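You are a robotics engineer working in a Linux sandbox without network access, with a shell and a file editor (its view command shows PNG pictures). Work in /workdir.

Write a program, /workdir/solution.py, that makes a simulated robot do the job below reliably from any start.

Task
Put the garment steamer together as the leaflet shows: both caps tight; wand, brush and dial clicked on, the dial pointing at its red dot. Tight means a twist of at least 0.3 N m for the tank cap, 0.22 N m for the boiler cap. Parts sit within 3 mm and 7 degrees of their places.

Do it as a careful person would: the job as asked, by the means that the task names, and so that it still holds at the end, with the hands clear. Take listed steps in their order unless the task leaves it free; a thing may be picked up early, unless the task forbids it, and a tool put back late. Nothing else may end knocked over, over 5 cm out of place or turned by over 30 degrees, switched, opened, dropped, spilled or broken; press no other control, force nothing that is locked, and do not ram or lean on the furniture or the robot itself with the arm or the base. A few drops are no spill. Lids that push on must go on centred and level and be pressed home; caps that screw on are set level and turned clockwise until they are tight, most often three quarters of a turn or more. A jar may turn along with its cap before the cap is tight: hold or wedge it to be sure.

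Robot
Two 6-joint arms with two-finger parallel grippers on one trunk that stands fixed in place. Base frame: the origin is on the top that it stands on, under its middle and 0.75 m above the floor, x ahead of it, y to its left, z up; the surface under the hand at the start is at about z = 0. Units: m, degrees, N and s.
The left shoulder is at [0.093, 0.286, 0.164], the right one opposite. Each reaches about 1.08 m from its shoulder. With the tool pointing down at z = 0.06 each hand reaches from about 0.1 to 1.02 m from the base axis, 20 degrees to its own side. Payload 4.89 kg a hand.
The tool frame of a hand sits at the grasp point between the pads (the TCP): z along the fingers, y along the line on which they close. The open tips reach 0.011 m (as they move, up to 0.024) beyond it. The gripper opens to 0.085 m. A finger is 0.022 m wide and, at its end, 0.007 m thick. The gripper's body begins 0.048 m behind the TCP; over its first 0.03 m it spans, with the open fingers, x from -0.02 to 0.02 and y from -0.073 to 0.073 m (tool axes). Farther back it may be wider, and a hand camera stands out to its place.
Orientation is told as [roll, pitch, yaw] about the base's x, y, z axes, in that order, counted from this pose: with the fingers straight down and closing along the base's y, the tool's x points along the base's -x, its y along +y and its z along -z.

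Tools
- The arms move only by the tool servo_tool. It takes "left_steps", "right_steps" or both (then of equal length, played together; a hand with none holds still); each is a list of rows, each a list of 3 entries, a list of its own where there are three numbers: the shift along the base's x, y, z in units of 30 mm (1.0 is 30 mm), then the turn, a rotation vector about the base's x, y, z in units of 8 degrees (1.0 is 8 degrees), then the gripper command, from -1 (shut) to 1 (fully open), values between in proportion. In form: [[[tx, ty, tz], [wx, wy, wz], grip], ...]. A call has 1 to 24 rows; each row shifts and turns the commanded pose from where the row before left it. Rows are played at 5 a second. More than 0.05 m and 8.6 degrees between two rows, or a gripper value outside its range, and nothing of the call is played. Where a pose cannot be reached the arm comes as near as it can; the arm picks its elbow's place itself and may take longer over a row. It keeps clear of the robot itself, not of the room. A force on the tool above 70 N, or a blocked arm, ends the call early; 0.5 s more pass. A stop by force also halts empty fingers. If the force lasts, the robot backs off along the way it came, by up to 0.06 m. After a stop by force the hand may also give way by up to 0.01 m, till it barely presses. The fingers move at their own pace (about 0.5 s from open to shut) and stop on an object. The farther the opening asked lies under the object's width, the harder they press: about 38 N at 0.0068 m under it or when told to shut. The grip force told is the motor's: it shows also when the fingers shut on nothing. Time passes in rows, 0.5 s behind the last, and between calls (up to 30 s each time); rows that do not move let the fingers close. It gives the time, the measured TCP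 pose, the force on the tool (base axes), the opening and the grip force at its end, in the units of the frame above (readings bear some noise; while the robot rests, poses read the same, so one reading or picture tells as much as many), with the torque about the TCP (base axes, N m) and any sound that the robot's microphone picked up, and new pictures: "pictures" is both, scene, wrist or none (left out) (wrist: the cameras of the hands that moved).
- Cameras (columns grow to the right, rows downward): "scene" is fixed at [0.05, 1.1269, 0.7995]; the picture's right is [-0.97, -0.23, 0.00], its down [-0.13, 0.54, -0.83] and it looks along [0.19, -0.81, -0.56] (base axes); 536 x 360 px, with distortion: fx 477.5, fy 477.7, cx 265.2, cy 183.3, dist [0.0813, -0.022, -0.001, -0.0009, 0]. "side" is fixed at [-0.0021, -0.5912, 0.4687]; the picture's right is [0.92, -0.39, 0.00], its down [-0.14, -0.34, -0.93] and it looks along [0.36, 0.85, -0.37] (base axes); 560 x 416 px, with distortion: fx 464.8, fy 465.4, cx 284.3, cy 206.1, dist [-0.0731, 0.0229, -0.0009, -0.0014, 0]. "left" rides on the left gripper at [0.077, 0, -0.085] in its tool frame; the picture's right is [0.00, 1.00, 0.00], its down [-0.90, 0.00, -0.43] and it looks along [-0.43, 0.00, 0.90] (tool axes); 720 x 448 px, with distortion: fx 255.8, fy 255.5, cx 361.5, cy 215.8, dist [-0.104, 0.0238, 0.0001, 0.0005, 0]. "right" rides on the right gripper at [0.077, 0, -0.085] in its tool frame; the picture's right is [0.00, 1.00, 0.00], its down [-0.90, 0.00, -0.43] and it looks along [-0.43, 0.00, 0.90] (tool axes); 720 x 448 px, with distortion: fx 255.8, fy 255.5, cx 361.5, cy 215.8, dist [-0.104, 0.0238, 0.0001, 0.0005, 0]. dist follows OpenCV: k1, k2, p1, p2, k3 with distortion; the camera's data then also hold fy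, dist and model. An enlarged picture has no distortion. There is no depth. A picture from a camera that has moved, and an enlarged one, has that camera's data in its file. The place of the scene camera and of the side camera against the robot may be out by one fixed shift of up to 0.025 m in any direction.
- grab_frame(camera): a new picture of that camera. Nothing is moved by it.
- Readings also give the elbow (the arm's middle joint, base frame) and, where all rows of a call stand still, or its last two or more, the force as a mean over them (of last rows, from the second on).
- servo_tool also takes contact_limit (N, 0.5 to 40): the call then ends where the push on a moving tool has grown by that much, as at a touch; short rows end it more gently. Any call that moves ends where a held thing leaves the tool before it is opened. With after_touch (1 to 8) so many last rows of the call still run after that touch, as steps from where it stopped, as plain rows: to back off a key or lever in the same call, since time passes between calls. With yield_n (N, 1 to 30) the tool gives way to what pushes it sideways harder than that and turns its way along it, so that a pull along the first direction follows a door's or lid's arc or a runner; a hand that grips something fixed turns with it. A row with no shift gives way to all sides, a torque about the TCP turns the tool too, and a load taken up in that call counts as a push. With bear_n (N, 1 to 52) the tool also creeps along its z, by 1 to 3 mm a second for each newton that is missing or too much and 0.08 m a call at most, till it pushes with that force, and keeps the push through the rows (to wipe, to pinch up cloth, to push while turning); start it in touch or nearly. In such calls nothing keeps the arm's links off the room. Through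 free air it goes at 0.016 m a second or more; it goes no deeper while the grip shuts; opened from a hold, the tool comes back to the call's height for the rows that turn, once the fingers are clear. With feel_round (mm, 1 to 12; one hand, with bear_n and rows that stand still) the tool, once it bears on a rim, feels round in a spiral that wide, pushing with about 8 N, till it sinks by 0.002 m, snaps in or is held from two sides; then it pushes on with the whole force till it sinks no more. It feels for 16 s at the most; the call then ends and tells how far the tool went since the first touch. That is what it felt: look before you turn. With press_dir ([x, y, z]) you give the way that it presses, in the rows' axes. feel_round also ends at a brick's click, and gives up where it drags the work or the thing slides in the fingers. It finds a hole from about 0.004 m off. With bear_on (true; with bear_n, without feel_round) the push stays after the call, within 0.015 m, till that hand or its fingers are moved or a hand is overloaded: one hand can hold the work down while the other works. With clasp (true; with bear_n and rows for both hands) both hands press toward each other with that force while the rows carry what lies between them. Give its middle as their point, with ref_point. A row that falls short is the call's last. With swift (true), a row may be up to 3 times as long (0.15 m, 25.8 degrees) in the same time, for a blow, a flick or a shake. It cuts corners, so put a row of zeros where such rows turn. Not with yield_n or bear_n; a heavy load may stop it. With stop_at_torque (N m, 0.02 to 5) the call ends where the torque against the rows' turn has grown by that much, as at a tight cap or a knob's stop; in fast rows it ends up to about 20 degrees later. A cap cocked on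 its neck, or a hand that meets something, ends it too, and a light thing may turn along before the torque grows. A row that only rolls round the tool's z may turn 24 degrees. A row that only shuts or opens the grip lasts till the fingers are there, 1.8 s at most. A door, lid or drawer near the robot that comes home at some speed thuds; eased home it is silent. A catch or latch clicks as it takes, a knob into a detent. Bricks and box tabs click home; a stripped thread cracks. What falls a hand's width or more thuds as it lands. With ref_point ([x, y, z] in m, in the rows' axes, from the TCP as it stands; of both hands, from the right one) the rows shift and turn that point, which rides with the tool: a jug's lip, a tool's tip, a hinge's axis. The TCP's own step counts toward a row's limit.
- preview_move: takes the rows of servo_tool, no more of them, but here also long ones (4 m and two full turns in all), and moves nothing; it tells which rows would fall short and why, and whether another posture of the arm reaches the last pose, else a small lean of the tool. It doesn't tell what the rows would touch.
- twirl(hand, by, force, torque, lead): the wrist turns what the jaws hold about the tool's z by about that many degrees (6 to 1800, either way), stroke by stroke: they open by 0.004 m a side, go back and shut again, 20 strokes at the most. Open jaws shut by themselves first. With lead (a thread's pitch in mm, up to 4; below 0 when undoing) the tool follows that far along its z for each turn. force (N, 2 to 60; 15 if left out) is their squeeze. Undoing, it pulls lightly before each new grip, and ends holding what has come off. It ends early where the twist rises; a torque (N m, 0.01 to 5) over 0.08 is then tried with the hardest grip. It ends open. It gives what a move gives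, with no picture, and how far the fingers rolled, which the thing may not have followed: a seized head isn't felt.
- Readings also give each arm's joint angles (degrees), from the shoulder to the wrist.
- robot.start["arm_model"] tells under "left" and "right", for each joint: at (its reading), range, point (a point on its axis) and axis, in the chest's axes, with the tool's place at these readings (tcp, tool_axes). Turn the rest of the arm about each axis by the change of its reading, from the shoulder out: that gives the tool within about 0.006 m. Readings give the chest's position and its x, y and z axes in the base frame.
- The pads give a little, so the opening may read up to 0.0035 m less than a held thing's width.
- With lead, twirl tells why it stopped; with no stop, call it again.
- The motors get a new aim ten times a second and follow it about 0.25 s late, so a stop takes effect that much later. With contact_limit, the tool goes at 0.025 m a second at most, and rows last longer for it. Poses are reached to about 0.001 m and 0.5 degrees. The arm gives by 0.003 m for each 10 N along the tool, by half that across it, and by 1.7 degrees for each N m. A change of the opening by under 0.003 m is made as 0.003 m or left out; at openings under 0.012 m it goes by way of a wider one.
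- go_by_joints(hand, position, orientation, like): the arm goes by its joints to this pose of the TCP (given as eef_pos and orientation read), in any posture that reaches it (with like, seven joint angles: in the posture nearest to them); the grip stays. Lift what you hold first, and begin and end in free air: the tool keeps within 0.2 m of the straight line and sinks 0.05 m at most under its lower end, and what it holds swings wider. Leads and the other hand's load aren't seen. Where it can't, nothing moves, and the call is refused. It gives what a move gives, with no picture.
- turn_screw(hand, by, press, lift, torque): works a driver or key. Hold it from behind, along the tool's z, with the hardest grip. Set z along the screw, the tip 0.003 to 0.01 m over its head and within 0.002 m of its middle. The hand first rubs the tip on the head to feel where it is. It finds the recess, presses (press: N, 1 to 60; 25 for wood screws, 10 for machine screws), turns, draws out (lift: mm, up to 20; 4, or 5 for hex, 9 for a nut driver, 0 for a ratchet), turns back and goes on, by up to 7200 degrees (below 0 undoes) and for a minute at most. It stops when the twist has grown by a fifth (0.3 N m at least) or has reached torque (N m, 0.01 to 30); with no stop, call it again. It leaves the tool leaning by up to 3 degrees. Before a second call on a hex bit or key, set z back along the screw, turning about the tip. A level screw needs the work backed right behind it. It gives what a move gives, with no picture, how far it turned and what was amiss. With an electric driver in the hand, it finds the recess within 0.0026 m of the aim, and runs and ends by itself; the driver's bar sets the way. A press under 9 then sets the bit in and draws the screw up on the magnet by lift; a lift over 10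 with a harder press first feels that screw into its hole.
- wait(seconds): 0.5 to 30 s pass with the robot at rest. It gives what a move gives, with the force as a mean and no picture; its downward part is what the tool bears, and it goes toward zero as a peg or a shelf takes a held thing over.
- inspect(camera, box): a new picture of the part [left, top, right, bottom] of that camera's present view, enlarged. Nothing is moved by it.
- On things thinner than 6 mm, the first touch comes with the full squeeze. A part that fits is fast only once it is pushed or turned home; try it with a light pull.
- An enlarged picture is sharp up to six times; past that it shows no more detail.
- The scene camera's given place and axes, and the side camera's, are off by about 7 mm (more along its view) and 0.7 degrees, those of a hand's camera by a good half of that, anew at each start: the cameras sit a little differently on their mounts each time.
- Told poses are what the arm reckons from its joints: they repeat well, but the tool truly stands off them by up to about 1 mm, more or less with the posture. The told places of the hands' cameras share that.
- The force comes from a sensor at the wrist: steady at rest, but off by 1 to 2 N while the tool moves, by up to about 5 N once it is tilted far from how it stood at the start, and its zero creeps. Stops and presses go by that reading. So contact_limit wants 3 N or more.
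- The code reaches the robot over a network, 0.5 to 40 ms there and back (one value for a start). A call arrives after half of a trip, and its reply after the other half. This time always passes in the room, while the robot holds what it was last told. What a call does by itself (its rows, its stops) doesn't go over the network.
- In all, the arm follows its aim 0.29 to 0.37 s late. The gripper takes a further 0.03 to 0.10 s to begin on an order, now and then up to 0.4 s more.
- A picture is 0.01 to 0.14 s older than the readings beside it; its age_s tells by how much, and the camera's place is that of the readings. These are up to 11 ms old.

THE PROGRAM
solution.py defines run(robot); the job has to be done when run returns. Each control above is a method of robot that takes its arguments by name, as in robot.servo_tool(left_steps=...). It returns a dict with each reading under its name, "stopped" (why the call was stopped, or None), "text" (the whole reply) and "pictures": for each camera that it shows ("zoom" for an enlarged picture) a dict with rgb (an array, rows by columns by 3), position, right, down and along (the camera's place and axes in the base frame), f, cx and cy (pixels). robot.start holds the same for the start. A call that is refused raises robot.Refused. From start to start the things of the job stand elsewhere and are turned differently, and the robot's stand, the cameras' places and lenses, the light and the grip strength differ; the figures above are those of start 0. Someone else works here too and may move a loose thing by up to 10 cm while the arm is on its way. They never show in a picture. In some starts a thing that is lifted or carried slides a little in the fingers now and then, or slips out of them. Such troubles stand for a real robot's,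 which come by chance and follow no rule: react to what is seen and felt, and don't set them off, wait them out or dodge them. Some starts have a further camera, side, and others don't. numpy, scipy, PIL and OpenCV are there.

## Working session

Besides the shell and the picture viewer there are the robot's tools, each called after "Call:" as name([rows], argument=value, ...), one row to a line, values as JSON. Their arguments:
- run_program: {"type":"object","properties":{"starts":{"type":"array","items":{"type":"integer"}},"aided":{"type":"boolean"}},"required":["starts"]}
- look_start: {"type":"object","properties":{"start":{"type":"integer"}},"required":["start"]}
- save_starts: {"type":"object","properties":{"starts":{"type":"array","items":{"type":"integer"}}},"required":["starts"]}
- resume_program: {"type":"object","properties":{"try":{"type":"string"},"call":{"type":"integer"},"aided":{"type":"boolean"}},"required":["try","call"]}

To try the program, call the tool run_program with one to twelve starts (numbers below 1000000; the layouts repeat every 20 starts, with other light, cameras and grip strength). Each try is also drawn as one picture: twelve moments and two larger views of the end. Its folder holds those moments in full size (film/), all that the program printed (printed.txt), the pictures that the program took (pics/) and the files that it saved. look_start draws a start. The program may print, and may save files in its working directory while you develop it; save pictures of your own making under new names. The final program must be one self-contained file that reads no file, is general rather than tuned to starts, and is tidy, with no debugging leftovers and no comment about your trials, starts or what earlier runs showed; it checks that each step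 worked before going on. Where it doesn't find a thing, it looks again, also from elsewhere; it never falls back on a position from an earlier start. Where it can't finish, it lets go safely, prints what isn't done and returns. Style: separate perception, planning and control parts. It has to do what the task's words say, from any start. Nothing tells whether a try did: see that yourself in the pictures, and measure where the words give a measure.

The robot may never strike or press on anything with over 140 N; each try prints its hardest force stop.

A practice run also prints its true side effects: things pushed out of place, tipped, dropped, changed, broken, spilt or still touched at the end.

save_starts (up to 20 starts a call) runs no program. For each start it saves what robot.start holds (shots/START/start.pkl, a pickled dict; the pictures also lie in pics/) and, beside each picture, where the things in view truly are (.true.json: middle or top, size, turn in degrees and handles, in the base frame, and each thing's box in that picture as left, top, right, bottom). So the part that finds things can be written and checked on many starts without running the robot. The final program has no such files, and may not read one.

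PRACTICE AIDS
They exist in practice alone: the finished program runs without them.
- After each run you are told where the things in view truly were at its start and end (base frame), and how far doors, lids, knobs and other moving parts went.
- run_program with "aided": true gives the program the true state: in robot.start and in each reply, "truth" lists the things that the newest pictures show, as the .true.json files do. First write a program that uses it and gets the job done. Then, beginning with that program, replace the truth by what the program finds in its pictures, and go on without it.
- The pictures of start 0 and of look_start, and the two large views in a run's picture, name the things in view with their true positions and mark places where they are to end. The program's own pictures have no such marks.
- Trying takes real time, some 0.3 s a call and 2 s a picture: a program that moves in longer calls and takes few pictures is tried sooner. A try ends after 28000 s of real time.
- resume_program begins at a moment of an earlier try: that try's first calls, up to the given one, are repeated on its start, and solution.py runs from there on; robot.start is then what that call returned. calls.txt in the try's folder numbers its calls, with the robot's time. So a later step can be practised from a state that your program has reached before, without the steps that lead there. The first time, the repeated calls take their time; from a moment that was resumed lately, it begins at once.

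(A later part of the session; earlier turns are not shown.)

Call:
run_program(starts=[21])

```text
start 21: the program ran to its end; ended at 45 s after 48 calls; force stops 0; side effects: none; picture: runs/017_start21/film.png
truly, at the start (base frame, m): steamer base middle [0.322, 0.104, 0.036], turned 71.0 degrees; limescale trap middle [0.245, 0.328, 0.032], turned -90.0 degrees; seal ring middle [0.221, -0.084, 0.008], turned -92.0 degrees; water tank middle [0.415, 0.3, 0.045], turned -90.0 degrees; filter cartridge middle [0.33, 0.326, 0.039], turned -90.0 degrees; boiler cap middle [0.293, -0.086, 0.022], turned -92.0 degrees; steam dial middle [0.211, 0.282, 0.012], turned -140.0 degrees; tank cap middle [0.285, 0.28, 0.02], turned -90.0 degrees; steam wand middle [0.429, -0.09, 0.072], turned -92.0 degrees; fabric brush middle [0.361, -0.088, 0.013], turned -92.0 degrees; front flap middle [0.575, 0.523, 0.379], turned to 0.0 degrees (shut 0.0, open 90.0); front flap middle [0.57, 0.533, 0.295], turned to 0.0 degrees (shut 0.0, open 90.0); front flap middle [0.569, 0.506, 0.462], turned to 0.0 degrees (shut 0.0, open 90.0); front flap middle [0.572, 0.537, 0.211], turned to 0.0 degrees (shut 0.0, open 90.0); steamer leaflet middle [0.69, 0.108, 0.3], turned -90.0 degrees; front flap middle [0.569, 0.498, 0.546], turned to 0.0 degrees (shut 0.0, open 90.0)
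truly, at the end (base frame, m): steamer base middle [0.322, 0.104, 0.036], turned 71.0 degrees; limescale trap middle [0.245, 0.328, 0.032], turned -90.0 degrees; seal ring middle [0.221, -0.084, 0.008], turned -92.0 degrees; water tank middle [0.415, 0.3, 0.045], turned -90.0 degrees; filter cartridge middle [0.33, 0.326, 0.039], turned -90.0 degrees; boiler cap middle [0.293, -0.086, 0.022], turned -92.0 degrees; steam dial middle [0.211, 0.282, 0.012], turned -140.0 degrees; tank cap middle [0.285, 0.28, 0.02], turned -90.0 degrees; steam wand middle [0.429, -0.09, 0.072], turned -92.0 degrees; fabric brush middle [0.361, -0.088, 0.013], turned -92.0 degrees; wand tray middle [0.329, -0.087, 0.011], turned -92.0 degrees; front flap middle [0.575, 0.523, 0.379], turned to 0.0 degrees (shut 0.0, open 90.0); front flap middle [0.57, 0.533, 0.295], turned to 0.0 degrees (shut 0.0, open 90.0); front flap middle [0.569, 0.506, 0.462], turned to 0.0 degrees (shut 0.0, open 90.0); front flap middle [0.572, 0.537, 0.211], turned to 0.0 degrees (shut 0.0, open 90.0); front flap middle [0.569, 0.498, 0.546], turned to 0.0 degrees (shut 0.0, open 90.0)
truly, parts that move: front flap turns from 0 (shut) to 90 (open) degrees: 0 at the start, 0 to 0 on the way, 0 at the end; front flap turns from 0 (shut) to 90 (open) degrees: 0 at the start, 0 to 0 on the way, 0 at the end; front flap turns from 0 (shut) to 90 (open) degrees: 0 at the start, 0 to 0 on the way, 0 at the end; front flap turns from 0 (shut) to 90 (open) degrees: 0 at the start, 0 to 0 on the way, 0 at the end; front flap turns from 0 (shut) to 90 (open) degrees: 0 at the start, 0 to 0 on the way, 0 at the end; front flap turns from 0 (shut) to 90 (open) degrees: 0 at the start, 0 to 0 on the way, 0 at the end
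0, 0, -2.5) (0, 0, 0) | err [0.3 0.  0.1] [0.1 0.1 0. ]
long   (0, 0, -30) (0, 0, 0) | err [0.4 0.  0. ] [0.1 0.1 0. ]
dx     (0.3, 0, -2) (0, 0, 0) | err [0.  0.  0.1] [0.1 0.1 0. ]
dx     (0.3, 0, -2) (0, 0, 0) | err [-0.3  0.   0. ] [0.1 0.1 0. ]
dx     (0.3, 0, -2) (0, 0, 0) | err [-0.6  0.  -0.1] [0.1 0.1 0. ]
dx     (0.3, 0, -2) (0, 0, 0) | err [-0.  -0.6  0.1] [0.1 0.1 0. ]
dx     (0.3, 0, -2) (0, 0, 0) | err [0.3 0.3 0. ] [0.1 0.1 0. ]
dy     (0, 0.3, -2) (0, 0, 0) | err [0.2 0.  0.1] [0.1 0.1 0. ]
dy     (0, 0.3, -2) (0, 0, 0) | err [-0.3  0.2 -0.1] [0.1 0.1 0. ]
dy     (0, 0.3, -2) (0, 0, 0) | err [-0.4 -0.1  0.1] [0.1 0.1 0. ]
dy     (0, 0.3, -2) (0, 0, 0) | err [-0.5 -0.5 -0.4] [0.1 0.1 0. ]
dy     (0, 0.3, -2) (0, 0, 0) | err [ 0.2  0.1 -0.3] [0.1 0.1 0. ]
dx0    (-0.3, 0, 0) (0, 0, 0) | err [ 0.5  0.  -0.1] [0.1 0.1 0. ]
dx0    (-0.3, 0, 0) (0, 0, 0) | err [-0.6 -0.1 -0.4] [0.1 0.1 0. ]
dx0    (-0.3, 0, 0) (0, 0, 0) | err [-0.3 -0.1 -0.4] [0.1 0.1 0. ]
dx0    (-0.3, 0, 0) (0, 0, 0) | err [ 0.  -0.1 -0.4] [0.1 0.1 0. ]
rot    (0, 0, -2) (0, 0.2, 0) | err [ 0.1 -0.3 -0.4] [ 0.4  0.3 -0. ]
rot    (0, 0, -2) (0, 0.2, 0) | err [ 0.  -0.2 -0.4] [ 0.4  0.1 -0. ]
rot    (0, 0, -2) (0, 0.2, 0) | err [ 0.3 -0.2 -0.6] [ 0.4 -0.1 -0. ]
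rot    (0, 0, -2) (0, 0.2, 0) | err [ 0.1 -0.1 -0.7] [ 0.3  0.4 -0. ]
rot    (0, 0, -2) (0, 0.2, 0) | err [-0.1 -0.1  0.2] [ 0.4  0.2 -0. ]
rot0   (0, 0, 0) (0.2, 0, 0) | err [-0.1 -0.2  0.2] [ 0.2  0.2 -0. ]
rot0   (0, 0, 0) (0.2, 0, 0) | err [-0.1 -0.2  0.2] [ 0.   0.2 -0. ]
rot0   (0, 0, 0) (0.2, 0, 0) | err [-0.1 -0.3  0.3] [ 0.5  0.3 -0. ]
far    (40, 40, 30) (0, 0, 20) | err [-0.4  0.  -0.2] [0.2 0.4 0.1]
back   (-40, -40, 0) (0, 0, -20) | err [-0.2 -0.5  0.3] [0.3 0.4 0.2]
dn     (0, 0, -30) (0, 0, 0) | err [ 0.  -0.1 -0.2] [0.3 0.4 0.1]
still  (0, 0, 0) (0, 0, 0) | err [-0.1 -0.2  0. ] [0.3 0.4 0.1]
far    (40, 40, 30) (0, 0, 20) | err [ 0.2 -0.5 -0.6] [ 0.   0.5 -0.1]
back   (-40, -40, 0) (0, 0, -20) | err [-0.3 -0.4 -0.6] [ 0.3  0.3 -0. ]
dn     (0, 0, -30) (0, 0, 0) | err [ 0.4  0.  -0.1] [0.2 0.4 0.1]
still  (0, 0, 0) (0, 0, 0) | err [ 0.3 -0.1  0.2] [0.2 0.4 0.1]
far    (40, 40, 30) (0, 0, 20) | err [-0.7  0.  -0.9] [-0.   0.4 -0.1]
back   (-40, -40, 0) (0, 0, -20) | err [ 0.1  0.  -0.4] [0.4 0.1 0.2]
dn     (0, 0, -30) (0, 0, 0) | err [ 0.  -0.7 -0.1] [0.3 0.1 0.3]
still  (0, 0, 0) (0, 0, 0) | err [ 0.  -0.7  0. ] [0.3 0.1 0.3]
[260, 100, 460, 300] (450, 720, 3) 555.6
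[300, 100, 420, 330] (450, 720, 3) 486.5
```

```bash
cd /workdir/work; ls -la . src; cat build.sh; cat src/a_model.py src/b_product.py
```

```text
.:
total 4756
drwxr-xr-x 3 agent agent    4096 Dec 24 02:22 .
drwxr-xr-x 7 agent agent    4096 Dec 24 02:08 ..
-rw-r--r-- 1 agent agent    1112 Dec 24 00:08 basefit.pk
-rwxr-xr-x 1 agent agent     354 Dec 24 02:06 build.sh
-rw-r--r-- 1 agent agent    2569 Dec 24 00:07 cal0.py
-rw-r--r-- 1 agent agent   56827 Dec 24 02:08 clean.py
-rw-r--r-- 1 agent agent    5027 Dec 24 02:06 dbg.py
-rw-r--r-- 1 agent agent    4120 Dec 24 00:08 dims.py
-rw-r--r-- 1 agent agent    2070 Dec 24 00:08 dims2.py
-rw-r--r-- 1 agent agent    2894 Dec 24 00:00 e1.py
-rw-r--r-- 1 agent agent    1433 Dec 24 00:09 e2.py
-rw-r--r-- 1 agent agent    1022 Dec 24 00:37 e3.py
-rw-r--r-- 1 agent agent    1795 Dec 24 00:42 e4.py
-rw-r--r-- 1 agent agent    2047 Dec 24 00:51 e5.py
-rw-r--r-- 1 agent agent    1531 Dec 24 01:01 e6.py
-rw-r--r-- 1 agent agent    1663 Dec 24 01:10 e7.py
-rw-r--r-- 1 agent agent    2778 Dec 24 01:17 e8.py
-rw-r--r-- 1 agent agent    4743 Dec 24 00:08 geo.py
-rw-r--r-- 1 agent agent     796 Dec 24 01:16 lay.py
-rw-r--r-- 1 agent agent    2260 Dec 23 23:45 lib0.py
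-rw-r--r-- 1 agent agent    4415 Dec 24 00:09 lib1.py
-rw-r--r-- 1 agent agent 2233006 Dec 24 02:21 m.png
-rw-r--r-- 1 agent agent     176 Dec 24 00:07 m0.npy
-rw-r--r-- 1 agent agent 2434244 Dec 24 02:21 m2.png
-rw-r--r-- 1 agent agent     302 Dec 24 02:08 mock.py
-rw-r--r-- 1 agent agent     839 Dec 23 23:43 mont.py
-rw-r--r-- 1 agent agent     866 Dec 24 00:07 rect.py
drwxr-xr-x 2 agent agent    4096 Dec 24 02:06 src
-rw-r--r-- 1 agent agent    3903 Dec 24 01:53 t1.py
-rw-r--r-- 1 agent agent    2636 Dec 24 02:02 t2.py
-rw-r--r-- 1 agent agent     805 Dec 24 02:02 t3.py
-rw-r--r-- 1 agent agent    1489 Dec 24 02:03 t4.py
-rw-r--r-- 1 agent agent    1359 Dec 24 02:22 t5.py

src:
total 80
drwxr-xr-x 2 agent agent  4096 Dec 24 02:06 .
drwxr-xr-x 3 agent agent  4096 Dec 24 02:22 ..
-rw-r--r-- 1 agent agent  7319 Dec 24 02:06 a_model.py
-rw-r--r-- 1 agent agent  6056 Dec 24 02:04 b_product.py
-rw-r--r-- 1 agent agent  8515 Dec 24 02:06 c_percept.py
-rw-r--r-- 1 agent agent  6033 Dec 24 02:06 c_scene.py
-rw-r--r-- 1 agent agent  5623 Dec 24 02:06 c_search.py
-rw-r--r-- 1 agent agent  7328 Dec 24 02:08 d_plan.py
-rw-r--r-- 1 agent agent  4917 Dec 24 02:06 e_control.py
-rw-r--r-- 1 agent agent 11036 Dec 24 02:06 f_job.py
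#!/bin/bash
cd /workdir/work/src
cat a_model.py b_product.py c_percept.py c_search.py c_scene.py d_plan.py e_control.py f_job.py > ../clean.py
if [ "$1" = clean ]; then cp ../clean.py /workdir/solution.py; else cat ../clean.py ../dbg.py > /workdir/solution.py; fi
cd /workdir; python3 -m py_compile solution.py && wc -l work/clean.py; rm -rf __pycache__
"""Puts the garment steamer together in the order of its leaflet.

The right arm does the work and sees with its hand camera; the left arm is swung out of the way.
Sections: geometry, the product, perception, planning, control, the job.
Lengths are in metres and angles in degrees; the sizes of parts are written in millimetres.
"""
import copy
import functools
import itertools
import math
from dataclasses import dataclass

import cv2
import numpy as np
from scipy.ndimage import gaussian_filter, maximum_filter
from scipy.spatial.transform import Rotation

# ------------------------------------------------------------------------------------------------
# Geometry
# ------------------------------------------------------------------------------------------------

MM = 1e-3
UP = np.array([0.0, 0.0, 1.0])
inv = np.linalg.inv


def shift(x=0.0, y=0.0, z=0.0):
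    T = np.eye(4)
    T[:3, 3] = x, y, z
    return T


def turn(x=0.0, y=0.0, z=0.0):
    """The rotation about the origin by a rotation vector."""
    T = np.eye(4)
    T[:3, :3] = Rotation.from_rotvec([x, y, z], degrees=True).as_matrix()
    return T


def apply(T, points):
    return points @ T[:3, :3].T + T[:3, 3]


def unit(v):
    return v / np.maximum(np.linalg.norm(v, axis=-1, keepdims=True), 1e-12)


def heading(v):
    return math.degrees(math.atan2(v[1], v[0]))


def wrap(angle):
    return (angle + 180) % 360 - 180


def angle_between(a, b):
    return math.degrees(math.acos(np.clip(unit(a) @ unit(b), -1, 1)))


class Solid:
    """An upright block: round if `half` is a radius, rectangular if it is two half sizes.

    `foot` is its half size at the bottom if it tapers, `bore` that of a hole from the top, and
    `bevel` and `lead` are the chamfers of the top's outer and inner edge. A block that is not
    `sharp` hides and obstructs, but has no edges to measure.
    """

    def __init__(self, half, z, colour=None, at=(0, 0), foot=None, bore=None, bevel=0.0, lead=0.0,
                 sharp=True):
        self.half = np.atleast_1d(half) * MM
        self.foot = self.half if foot is None else np.atleast_1d(foot) * MM
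        self.bore = None if bore is None else np.atleast_1d(bore) * MM
        self.round = len(self.half) == 1
        self.low, self.high = z[0] * MM, z[1] * MM
        self.at = np.array(at) * MM
        self.bevel, self.lead = bevel * MM, lead * MM
        self.colour, self.sharp = colour, sharp

    def _half_at(self, z):
        if self.foot is self.half:
            return self.half
        share = np.clip((np.asarray(z) - self.low) / (self.high - self.low), 0, 1)
        return self.foot + share[..., None] * (self.half - self.foot)

    def _beyond(self, xy, half):
        if self.round:
            return np.hypot(xy[..., 0], xy[..., 1]) - half[..., 0]
        return np.maximum(np.abs(xy[..., 0]) - half[..., 0], np.abs(xy[..., 1]) - half[..., 1])

    def distance(self, points):
        """How far the points lie outside the block at least; negative inside."""
        xy, z = points[..., :2] - self.at, points[..., 2]
        wall = self._beyond(xy, self._half_at(z)) + np.clip(z - self.high + self.bevel, 0, self.bevel)
        outside = np.maximum(wall, np.maximum(self.low - z, z - self.high))
        if self.bore is None:
            return outside
        in_bore = np.clip(z - self.high + self.lead, 0, self.lead) - self._beyond(xy, self.bore)
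        return np.maximum(outside, in_bore)

    def _loop(self, half, z, spacing, extent=1.0):
        """Points and tangents along a level outline; `extent` under 1 leaves out the corners."""
        if self.round:
            count = int(np.clip(2 * np.pi * half[0] / spacing, 12, 72))
            a = np.arange(count) * 2 * np.pi / count
            xy, along = half * np.c_[np.cos(a), np.sin(a)], np.c_[-np.sin(a), np.cos(a)]
        else:
            sx, sy = (np.linspace(-extent, extent, int(np.clip(2 * h / spacing + 1.5, 3, 20))) for h in half)
            xy = half * np.concatenate([np.c_[sx, 0 * sx + side] for side in (-1, 1)]
                                       + [np.c_[0 * sy + side, sy] for side in (-1, 1)])
            along = np.repeat(np.eye(2), [2 * len(sx), 2 * len(sy)], axis=0)
        return np.c_[self.at + xy, np.full(len(xy), z)], np.c_[along, np.zeros(len(xy))]

    def edges(self, eye, spacing):
        """Points and tangents of the creases, and of the outline as seen from `eye`."""
        loops = [(self.half, self.high - self.bevel)]
        if self.high > self.low:
            loops.append((self.foot, self.low))
        if self.bevel:
            loops.append((self.half - self.bevel, self.high))
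        if self.bore is not None:
            loops += [(self.bore, self.high - self.lead), (self.bore, self.low)]
        if self.lead:
            loops.append((self.bore + self.lead, self.high))
        lines = [self._loop(half, z, spacing, 0.85) for half, z in loops]
        if self.round:
            towards = eye[:2] - self.at
            middle = math.atan2(towards[1], towards[0])
            aside = math.acos(min(1.0, self.half[0] / max(np.hypot(*towards), 1e-6)))
            corners = [(math.cos(middle + s * aside), math.sin(middle + s * aside)) for s in (-1, 1)]
        else:
            corners = itertools.product((-1, 1), repeat=2)
        share = np.linspace(0.12, 0.88, min(int((self.high - self.low) / spacing), 16))[:, None]
        for corner in corners:
            bottom = np.r_[self.at + self.foot * corner, self.low]
            top = np.r_[self.at + self.half * corner, self.high]
            lines.append((bottom + share * (top - bottom), np.tile(unit(top - bottom), (len(share), 1))))
        return lines

    def skin(self, spacing):
        """Points spread over the walls and both ends."""
        heights = np.linspace(self.low, self.high - self.bevel, int((self.high - self.low) / spacing) + 2)
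        loops = [(self._half_at(z), z) for z in heights]
        for half, z in ((self.foot, self.low), (self.half, self.high)):
            core = np.zeros_like(half) if self.bore is None else self.bore + self.lead
            count = max(int((half - core).min() / spacing), 1)
            loops += [(core + (half - core) * (k + 0.5) / count, z) for k in range(count)]
        return np.concatenate([self._loop(half, z, spacing)[0] for half, z in loops])


class Shape:
    """Blocks that form one rigid body."""

    def __init__(self, *solids, spacing=4 * MM):
        self.solids = solids
        skins = [solid.skin(spacing) for solid in solids]
        self.skin = np.concatenate(skins)
        self.paint = np.concatenate([[solid.colour or ""] * len(s) for solid, s in zip(solids, skins)])
        self.low, self.high = self.skin.min(0), self.skin.max(0)
        self.middle = (self.low + self.high) / 2

    def box(self, T, margin):
        """The corners of a box round the body at pose T."""
        return apply(T, np.array(list(itertools.product(*zip(self.low - margin, self.high + margin)))))

    def distance(self, points):
        return np.min([solid.distance(points) for solid in self.solids], axis=0)

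    def edges(self, eye, spacing=2 * MM):
        lines = [line for solid in self.solids if solid.sharp for line in solid.edges(eye, spacing)]
        return np.concatenate([p for p, _ in lines]), np.concatenate([t for _, t in lines])


# ------------------------------------------------------------------------------------------------
# The product and the hand
# ------------------------------------------------------------------------------------------------

# Middle hue, half width of the hue and least saturation of each colour.
HUES = {"purple": (272, 22, 0.25), "blue": (216, 12, 0.45), "sky": (198, 12, 0.3),
        "green": (128, 25, 0.35), "red": (10, 14, 0.5)}
SATURATION, BRIGHTNESS = 1, 2
ALL_ROUND = range(0, 360, 15)


@dataclass
class Marks:
    """Spots that tell a thing's front from the `turns` at which it otherwise looks the same.

    They are lower in one channel than the places `beside` them, and face along `normal`.
    """
    spots: list
    beside: list
    normal: tuple
    channel: int
    turns: tuple = (0, 180)


@dataclass
class Grip:
    """A hold from above: the fingertips' middle, the width between them, and the hand's turns."""
    tips: tuple
    width: float
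    turns: tuple = ALL_ROUND
    squeeze: float = 16
    soft: bool = False


@dataclass(eq=False)
class Thing:
    """A part, and how it goes onto its host.

    It ends at `seat` in the host's frame. It first meets the host `entry` above that, and rests
    `loose` above it until it is clicked on or screwed to `twist` (N m) on a thread of `pitch`.
    """
    name: str
    shape: Shape
    host: "Thing" = None
    seat: tuple = (0, 0, 0)
    entry: float = 0
    loose: float = 0
    grip: Grip = None
    marks: Marks = None
    holder: Shape = None
    clicks: bool = False
    twist: float = 0
    pitch: float = 0

    @property
    def round(self):
        return self.shape.solids[0].round


def dot(radius, angle, colour=None):
    a = math.radians(angle)
    return Solid(radius, (50.15, 50.15), colour, at=(45 + 20.5 * math.cos(a), -30 + 20.5 * math.sin(a)))


BASE = Thing("base", Shape(
    Solid((100, 55), (0, 50), "white", sharp=False),
    Solid((32.8, 46.8), (50, 64), "purple", at=(-60, 0), bore=(28.8, 42.8), lead=2),
    Solid((14.35, 12.35), (50, 68), "purple", at=(74, 22), bore=(9.4, 7.4), lead=2),
    Solid(15, (50, 72), at=(14, 22), bore=9.7, lead=1.2, bevel=0.4),
    Solid(3, (50, 60), at=(45, -30), bevel=1),
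    dot(2.7, 180), dot(0.95, 135), dot(1.4, 90), dot(1.9, 45)))

TRAP = Thing(
    "limescale trap",
    Shape(Solid(8.5, (0, 40), "metal"), Solid(13.5, (40, 43), "metal"), Solid(7, (43, 55), "metal", bevel=1)),
    BASE, seat=(14, 22, 32), entry=40, grip=Grip((0, 0, 45), 14, squeeze=9),
    holder=Shape(Solid(12.4, (0, 18), bore=9.2)))

RING = Thing(
    "seal ring", Shape(Solid(21, (0, 8), "red", bore=15.8)),
    BASE, seat=(14, 22, 50), entry=37, grip=Grip((0, 0, 1), 42, squeeze=11, soft=True))

BOILER_CAP = Thing(
    "boiler cap", Shape(Solid(21, (0, 35), "black", bevel=1.4)),
    BASE, seat=(14, 22, 58), entry=29, loose=6, grip=Grip((0, 0, 15), 42), twist=0.22, pitch=2)

DIAL = Thing(
    "dial", Shape(Solid(15, (0, 16), "purple", bevel=1.3), Solid((7, 1.4), (16.1, 16.1), at=(-7.5, 0))),
    BASE, seat=(45, -30, 51), entry=9, loose=1, grip=Grip((0, 0, 3), 30), clicks=True,
    marks=Marks([(-x, 0, 16) for x in range(3, 13)], [(0, 4, 0), (0, -4, 0)], (0, 0, 1), SATURATION,
                turns=range(0, 360, 4)))

TANK = Thing(
    "water tank",
    Shape(Solid((28, 42), (0, 70), "sky"), Solid(18, (70, 82), "sky", bore=13.2, lead=1, bevel=0.4)),
    BASE, seat=(-60, 0, 50), entry=14, grip=Grip((0, 0, 50), 56, turns=(90, 270)),
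    marks=Marks([(x, -42, z) for x in range(-6, 7) for z in (27.8, 41, 54.3)], [(0, 0, 4), (0, 0, -4)],
                (0, -1, 0), SATURATION))

FILTER = Thing(
    "filter", Shape(Solid(12, (0, 55)), Solid(16.5, (55, 58), "green"), Solid(7, (58, 70), "green", bevel=1)),
    TANK, seat=(0, 0, 27), entry=55, grip=Grip((0, 0, 60), 14, squeeze=9),
    holder=Shape(Solid(16, (0, 19), bore=12.7)))

TANK_CAP = Thing(
    "tank cap", Shape(Solid(23, (0, 31), "blue", bevel=1.5)),
    TANK, seat=(0, 0, 71), entry=26, loose=6, grip=Grip((0, 0, 11), 46), twist=0.3, pitch=3)

WAND = Thing(
    "wand",
    Shape(Solid((39.8, 15.8), (100, 134), "white"),
          Solid((39.8, 15.8), (78, 100), foot=(13.5, 15.8), sharp=False),
          Solid(13.8, (20, 78), "purple"), Solid((9, 7), (0, 20), sharp=False)),
    BASE, seat=(74, 22, 50), entry=18, loose=1.4, grip=Grip((0, 0, 110), 32, turns=(0, 180)), clicks=True,
    marks=Marks([(x, -16.5, 107.5) for x in range(-25, 26, 10)] + [(x, -16.5, 95.5) for x in (-10, 0, 10)],
                [(5, 0, 0), (-5, 0, 0)], (0, -1, 0), BRIGHTNESS),
    holder=Shape(Solid((14, 12), (0, 17), bore=(9.6, 7.6))))

BRUSH = Thing(
    "brush",
    Shape(Solid((43.4, 19.5), (0, 17.3), "purple"), Solid((39, 4.6), (2, 14), "black", at=(0, -24), sharp=False)),
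    WAND, seat=(0, 0, 121), entry=14, loose=1, grip=Grip((0, -4.5, 2), 48, turns=(0, 180)), clicks=True,
    marks=Marks([(x, -25, 13) for x in range(-34, 35, 2)], [(0, 20, 5)], (0, 0, 1), BRIGHTNESS))

STEPS = (TRAP, RING, BOILER_CAP, DIAL, TANK, FILTER, TANK_CAP, WAND, BRUSH)

FULL_GAP = 85 * MM
DOWN = np.diag([-1.0, 1.0, -1.0, 1.0])
CAMERA_AT = np.array([77, 0, -85]) * MM
CAMERA_BODY = Shape(Solid((30, 22), (-130, -76), at=(80, 0)), spacing=8 * MM)


def tip_reach(gap):
    """How far the fingertips stand beyond the TCP; their links swing on an arc."""
    return math.sqrt(0.0575 ** 2 - (gap / 2 - 0.0055) ** 2) - 0.033


@functools.lru_cache(None)
def gripper_shape(gap_mm):
    half, tip = gap_mm / 2, tip_reach(gap_mm * MM) / MM
    finger = [(11.3, 0, 7.6, tip - 38, tip), (12, 7, 14, tip - 38, tip - 8), (14, 7, 24, tip - 45, tip - 24),
              (20, 2, 32, -95, tip - 38)]
    blocks = [Solid((x, (outer - inner) / 2), (back, front), at=(0, side * (half + (inner + outer) / 2)))
              for x, inner, outer, back, front in finger for side in (-1, 1)]
    return Shape(*blocks, Solid((20, 25), (-80, -48)), Solid(42, (-200, -78)), spacing=6 * MM)


def gripper(gap):
    """The gripper's shape in the tool frame at an opening."""
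    return gripper_shape(round(gap / MM))
```

```bash
cd /workdir/work; cat src/c_percept.py src/c_search.py
```

```text
# ------------------------------------------------------------------------------------------------
# Perception
# ------------------------------------------------------------------------------------------------

class View:
    """An enlarged, undistorted picture of the hand camera, with the hand and its load as they stood."""

    def __init__(self, picture, mount, hand):
        self.rgb = picture["rgb"]
        self.focal = np.array([picture["f"], picture.get("fy", picture["f"])])
        self.centre = np.array([picture["cx"], picture["cy"]])
        u, _, vt = np.linalg.svd(np.c_[picture["right"], picture["down"], picture["along"]])
        self.pose = shift(*picture["position"])
        self.pose[:3, :3] = u @ vt
        self.pose = self.pose @ mount
        self.hand = hand
        self.tones = cv2.GaussianBlur(16 * np.sqrt(self.rgb.astype(np.float32) + 8), (0, 0), 0.8)
        self.hsv = cv2.cvtColor(cv2.GaussianBlur(self.rgb.astype(np.float32) / 255, (0, 0), 1.2),
                                cv2.COLOR_RGB2HSV)

    @property
    def eye(self):
        return self.pose[:3, 3]

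    def pixels(self, points):
        local = apply(inv(self.pose), points)
        return local[..., :2] / np.maximum(local[..., 2:], MM) * self.focal + self.centre

    def inside(self, uv, margin=3):
        return np.all((uv > margin) & (uv < np.array(self.rgb.shape[1::-1]) - 1 - margin), axis=-1)

    def sees(self, points, bodies):
        """Which points are in the picture and hidden by neither the bodies nor the hand."""
        seen = self.inside(self.pixels(points))
        seen[seen] = unhidden(points[seen], self.eye, [*bodies, *self.hand])
        return seen


def sample(image, uv, method=cv2.INTER_LINEAR):
    grid = np.atleast_2d(uv[..., 0]).astype(np.float32), np.atleast_2d(uv[..., 1]).astype(np.float32)
    values = cv2.remap(image, *grid, method, borderMode=cv2.BORDER_REPLICATE)
    return values.reshape(uv.shape[:-1] + image.shape[2:])


RAY_STEPS = np.r_[np.geomspace(0.6, 12, 9), np.arange(15, 180, 3.0)] * MM


def unhidden(points, eye, bodies):
    """Which points have a free line of sight to the eye. A body is a shape and its pose."""
    length = np.linalg.norm(eye - points, axis=1, keepdims=True)
    rays = points[:, None] + unit(eye - points)[:, None] * np.minimum(RAY_STEPS, length)[..., None]
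    free = np.ones(len(points), bool)
    for shape, T in bodies:
        local = apply(inv(T), rays)
        near = np.all((local > shape.low - MM) & (local < shape.high + MM), axis=2) & free[:, None]
        if near.any():
            free[np.nonzero(near)[0][shape.distance(local[near]) < -0.03 * MM]] = False
    return free


def ramp(value, zero, one):
    return np.clip((value - zero) / (one - zero), 0, 1)


def likeness(hsv, colour):
    """How well pixels match one of the product's colours, from 0 to 1."""
    hue, saturation, value = hsv[..., 0], hsv[..., 1], hsv[..., 2]
    if colour == "black":
        return ramp(saturation, 0.5, 0.3) * ramp(value, 0.62, 0.45)
    if colour == "white":
        return ramp(saturation, 0.4, 0.25) * ramp(value, 0.2, 0.35)
    if colour == "metal":
        return ramp(saturation, 0.4, 0.25)
    middle, width, least = HUES[colour]
    return ramp(np.abs(wrap(hue - middle)), width + 10, width) * ramp(saturation, least - 0.12, least)


def colour_steps(view, uv, normal, reach):
    """Offsets (in pixels) and strengths (0 to 1) of the steps in colour along each normal."""
    offsets = np.arange(-reach - 2.0, reach + 2.5)
    line = uv[:, None] + normal[:, None] * offsets[:, None]
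    across = (normal[:, ::-1] * [1, -1])[:, None]
    profile = sum(sample(view.tones, line + across * side) for side in (-1.5, 0, 1.5)) / 3
    slope = np.linalg.norm(profile[:, 2:] - profile[:, :-2], axis=2) / 2
    before, here, after = slope[:, :-2], slope[:, 1:-1], slope[:, 2:]
    peak = (here > before) & (here >= after)
    between = 0.5 * (before - after) / np.minimum(before - 2 * here + after, -1e-6)
    return offsets[2:-2] + np.where(peak, between, 0), peak * here ** 2 / (here ** 2 + 16)


class EdgeMatch:
    """The edges of a shape that one view should show, and the steps in colour found near them."""

    def __init__(self, view, shape, T, others):
        points, tangents = shape.edges(apply(inv(T), view.eye))
        world = apply(T, points)
        sideways = np.linalg.norm(np.cross(unit(world - view.eye), tangents @ T[:3, :3].T), axis=1)
        seen = (sideways > 0.3) & view.sees(world, [(shape, T), *others])
        self.view, self.points, self.tangents = view, points[seen], tangents[seen]

    def measure(self, T, blur):
        """Looks within about `blur` of the edges at pose T. Offsets are kept in metres."""
        view = self.view
        self.world = apply(T, self.points)
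        uv = view.pixels(self.world)
        along = view.pixels(self.world + 1e-4 * self.tangents @ T[:3, :3].T) - uv
        normal = unit(along)[:, ::-1] * [1, -1]
        pixel = apply(inv(view.pose), self.world)[:, 2:] / view.focal[0]
        moved = np.stack([view.pixels(self.world + step) - uv for step in 1e-5 * np.eye(3)], axis=1)
        self.gradient = (moved * normal[:, None]).sum(2) * pixel / 1e-5
        self.blur = np.maximum(blur, 0.7 * pixel)
        offsets, self.strength = colour_steps(view, uv, normal, int(3 * (self.blur / pixel).mean()) + 2)
        self.offsets = offsets * pixel

    def slopes(self, frame):
        """How far each edge moves for shifts along and turns about the frame's axes."""
        lever = np.cross(self.world - frame[:3, 3], self.gradient)
        return np.c_[self.gradient @ frame[:3, :3], math.radians(1) * lever @ frame[:3, :3]]

    def support(self, moved=0.0):
        return self.strength * np.exp(-0.5 * ((self.offsets - moved) / self.blur) ** 2)


def fit(shape, T, views, others, spread, blurs, axes=None, mount_spread=None):
    """Moves the pose until the shape's edges lie on the pictures' edges.

    `spread` is how far the pose may be off (mm and degrees, along `axes`), and `blurs` how widely
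    each round searches (mm). With `mount_spread` the cameras' common error is corrected as well.
    """
    axes = np.eye(4) if axes is None else axes
    spread = np.r_[spread, np.zeros(6) if mount_spread is None else mount_spread] * np.tile([MM] * 3 + [1] * 3, 2)
    total = np.zeros(12)
    for count, blur in enumerate(blurs):
        if count % 3 == 0:
            matches = [EdgeMatch(view, shape, T, others) for view in views]
            matches = [match for match in matches if len(match.points) > 8]
        frame = axes.copy()
        frame[:3, 3] = apply(T, shape.middle)
        slopes = []
        for match in matches:
            match.measure(T, blur * MM)
            slopes.append(np.c_[match.slopes(frame), -match.slopes(match.view.pose)] * spread)
        step = np.zeros(12)
        for _ in range(6):
            matrix, vector = np.eye(12), -total
            for match, slope in zip(matches, slopes):
                support = match.support((slope @ step)[:, None])
                mass = support.sum(1)
                target = (support * match.offsets).sum(1) / (mass + 1e-9)
                weight = 0.1 * mass / (mass + 0.3) / match.blur[:, 0] ** 2
                matrix = matrix + slope.T @ (slope * weight[:, None])
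                vector = vector + slope.T @ (weight * target)
            step = np.linalg.solve(matrix, vector)
        total += step
        step = step * spread
        T = frame @ shift(*step[:3]) @ turn(*step[3:6]) @ inv(frame) @ T
        for view in views if mount_spread is not None else ():
            view.pose = view.pose @ shift(*step[6:9]) @ turn(*step[9:])
    return T


def agreement(shape, T, view, others):
    """How well a view shows the shape at this pose, from 0 to 1; None if it is out of sight."""
    match = EdgeMatch(view, shape, T, others)
    if len(match.points) < 25:
        return None
    match.measure(T, 0.35 * MM)
    edges = match.support().max(1).mean()
    painted = np.nonzero(shape.paint != "")[0]
    painted = painted[::len(painted) // 300 + 1]
    inner = apply(T, shape.middle + 0.93 * (shape.skin[painted] - shape.middle))
    seen = view.sees(apply(T, shape.skin[painted]), [(shape, T), *others])
    hsv, paint = sample(view.hsv, view.pixels(inner), cv2.INTER_NEAREST), shape.paint[painted]
    colours = [likeness(hsv[seen & (paint == c)], c).mean() for c in set(paint[seen])]
    return edges * ramp(np.mean(colours) if colours else 1.0, 0.1, 0.6)


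BLURS = (4, 3, 2, 1.4, 1, 0.7, 0.5, 0.35, 0.25, 0.25)
CONVINCING = 0.3    # agreement at which a close view confirms a pose
UNDECIDED = 0.22    # contrast between that of marks and that of a plain face
MOUNT_SPREAD = (3, 3, 3, 0.6, 0.6, 0.6)


def measure(shape, guess, views, others, spread, widest=2, **options):
    """The fitted pose, and how well each view that has it in sight agrees with it."""
    T = fit(shape, guess, views, others, spread, [blur for blur in BLURS if blur <= widest], **options)
    return T, [score for view in views if (score := agreement(shape, T, view, others)) is not None] or [0.0]


def mark_contrast(thing, T, view, others):
    """How clearly a view shows the thing's marks at this pose."""
    marks = thing.marks
    spots, normal = np.array(marks.spots) * MM, np.array(marks.normal)
    outside = apply(T, spots + MM * normal)
    seen = view.sees(outside, others)
    if unit(view.eye - outside.mean(0)) @ T[:3, :3] @ normal < 0.3 or seen.mean() < 0.5:
        return UNDECIDED
    places = spots[seen] + np.array([(0, 0, 0), *marks.beside])[:, None] * MM
    contrasts = []
    for error in itertools.product((-MM, 0, MM), repeat=3):
        level = sample(view.hsv, view.pixels(apply(T, places + error)), cv2.INTER_NEAREST)[..., marks.channel]
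        contrasts.append(np.median(1 - level[0] / (level[1:].min(0) + 0.01)))
    return max(contrasts)


def facing(thing, T, view, others):
    """Of the poses that look alike, the one that the marks speak for; None if the view cannot tell."""
    poses = [T @ turn(z=angle) for angle in thing.marks.turns]
    contrasts = [mark_contrast(thing, pose, view, others) for pose in poses]
    return poses[int(np.argmax(contrasts))] if np.ptp(contrasts) > 0.12 else None


class Planes:
    """Several views laid over each other on level planes, where all that has this height coincides."""

    CORNER, SIZE, CELL, LEVEL = np.array([0.0, -0.44]), (350, 510), 2 * MM, 3 * MM

    def __init__(self, views, blur):
        self.views, self.blur, self.maps = views, blur * MM / self.CELL, {}
        self.cells = self.CORNER + self.CELL * np.moveaxis(np.indices(self.SIZE), 0, 2)

    @staticmethod
    def _feature(view, uv, colour):
        """A colour's likeness, or else the direction of edges as a complex number of twice its angle."""
        if colour:
            return likeness(sample(view.hsv, uv, cv2.INTER_NEAREST), colour)
        dx, dy = np.gradient(sample(view.tones, uv), axis=(0, 1))
        return ((dx + 1j * dy) ** 2).sum(2) / ((dx ** 2 + dy ** 2).sum(2) + 60)

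    def _map(self, level, colour):
        if (level, colour) not in self.maps:
            points = np.dstack([self.cells, np.full(self.SIZE, level * self.LEVEL)])
            total, count = 0, 0
            for view in self.views:
                uv = view.pixels(points)
                inside = view.inside(uv)
                total, count = total + self._feature(view, uv, colour) * inside, count + inside
            mean = gaussian_filter(total / np.maximum(count, 1.5), self.blur)
            self.maps[level, colour] = np.pad(mean, 64).astype(np.float32 if colour else np.complex64)
        return self.maps[level, colour]

    def _mean(self, points, colour, weights):
        """For each cell, the weighted mean of a feature over the points, counted from that cell."""
        total = 0
        cells = np.round(points / [self.CELL, self.CELL, self.LEVEL]).astype(int) + [64, 64, 0]
        for (i, j, level), weight in zip(cells, weights):
            total = total + weight * self._map(level, colour)[i:i + self.SIZE[0], j:j + self.SIZE[1]]
        return total.real / len(points)

    def scores(self, shape, rest, yaws):
        """For each yaw of a resting pose, how well the shape matches with its middle at each cell."""
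        rest = shift(*-apply(rest, shape.middle)[:2]) @ rest
        above = 5 * UP
        edges, tangents = shape.edges(apply(inv(rest), above), 5 * MM)
        edges, tangents, skin = apply(rest, edges), tangents @ rest[:3, :3].T, apply(rest, shape.skin)
        level = np.nonzero((np.abs(tangents[:, 2]) < 0.3) & unhidden(edges, above, [(shape, rest)]))[0]
        level = level[::len(level) // 90 + 1]
        on_top = unhidden(skin + 0.3 * MM * UP, above, [(shape, rest @ shift(z=1e-5))])
        patches = {colour: skin[on_top & (shape.paint == colour)] for colour in set(shape.paint[on_top]) - {""}}
        for yaw in yaws:
            R = turn(z=yaw)
            directions = tangents[level] @ R[:3, :3].T
            normals = (-(directions[:, 0] - 1j * directions[:, 1]) ** 2).astype(np.complex64)
            score = np.maximum(self._mean(apply(R, edges[level]), None, normals), 0)
            for colour, patch in patches.items():
                patch = patch[::len(patch) // 24 + 1]
                score *= 0.1 + self._mean(apply(R, patch), colour, itertools.repeat(1))
            yield R @ rest, score

    def candidates(self, thing, rest, count):
        """The likeliest poses of a thing that rests in a given way."""
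        upright = abs(rest[2, 2]) > 0.99
        poses, best, choice = [], np.zeros(self.SIZE), np.zeros(self.SIZE, int)
        for pose, score in self.scores(thing.shape, rest, [0] if thing.round and upright else range(0, 360, 6)):
            choice[score > best] = len(poses)
            best = np.maximum(best, score)
            poses.append(pose)
        peaks = np.argwhere((best == maximum_filter(best, 9)) & (best > 0))
        peaks = peaks[np.argsort(-best[tuple(peaks.T)])[:count]]
        return [shift(*self.cells[i, j]) @ poses[choice[i, j]] for i, j in peaks]
```

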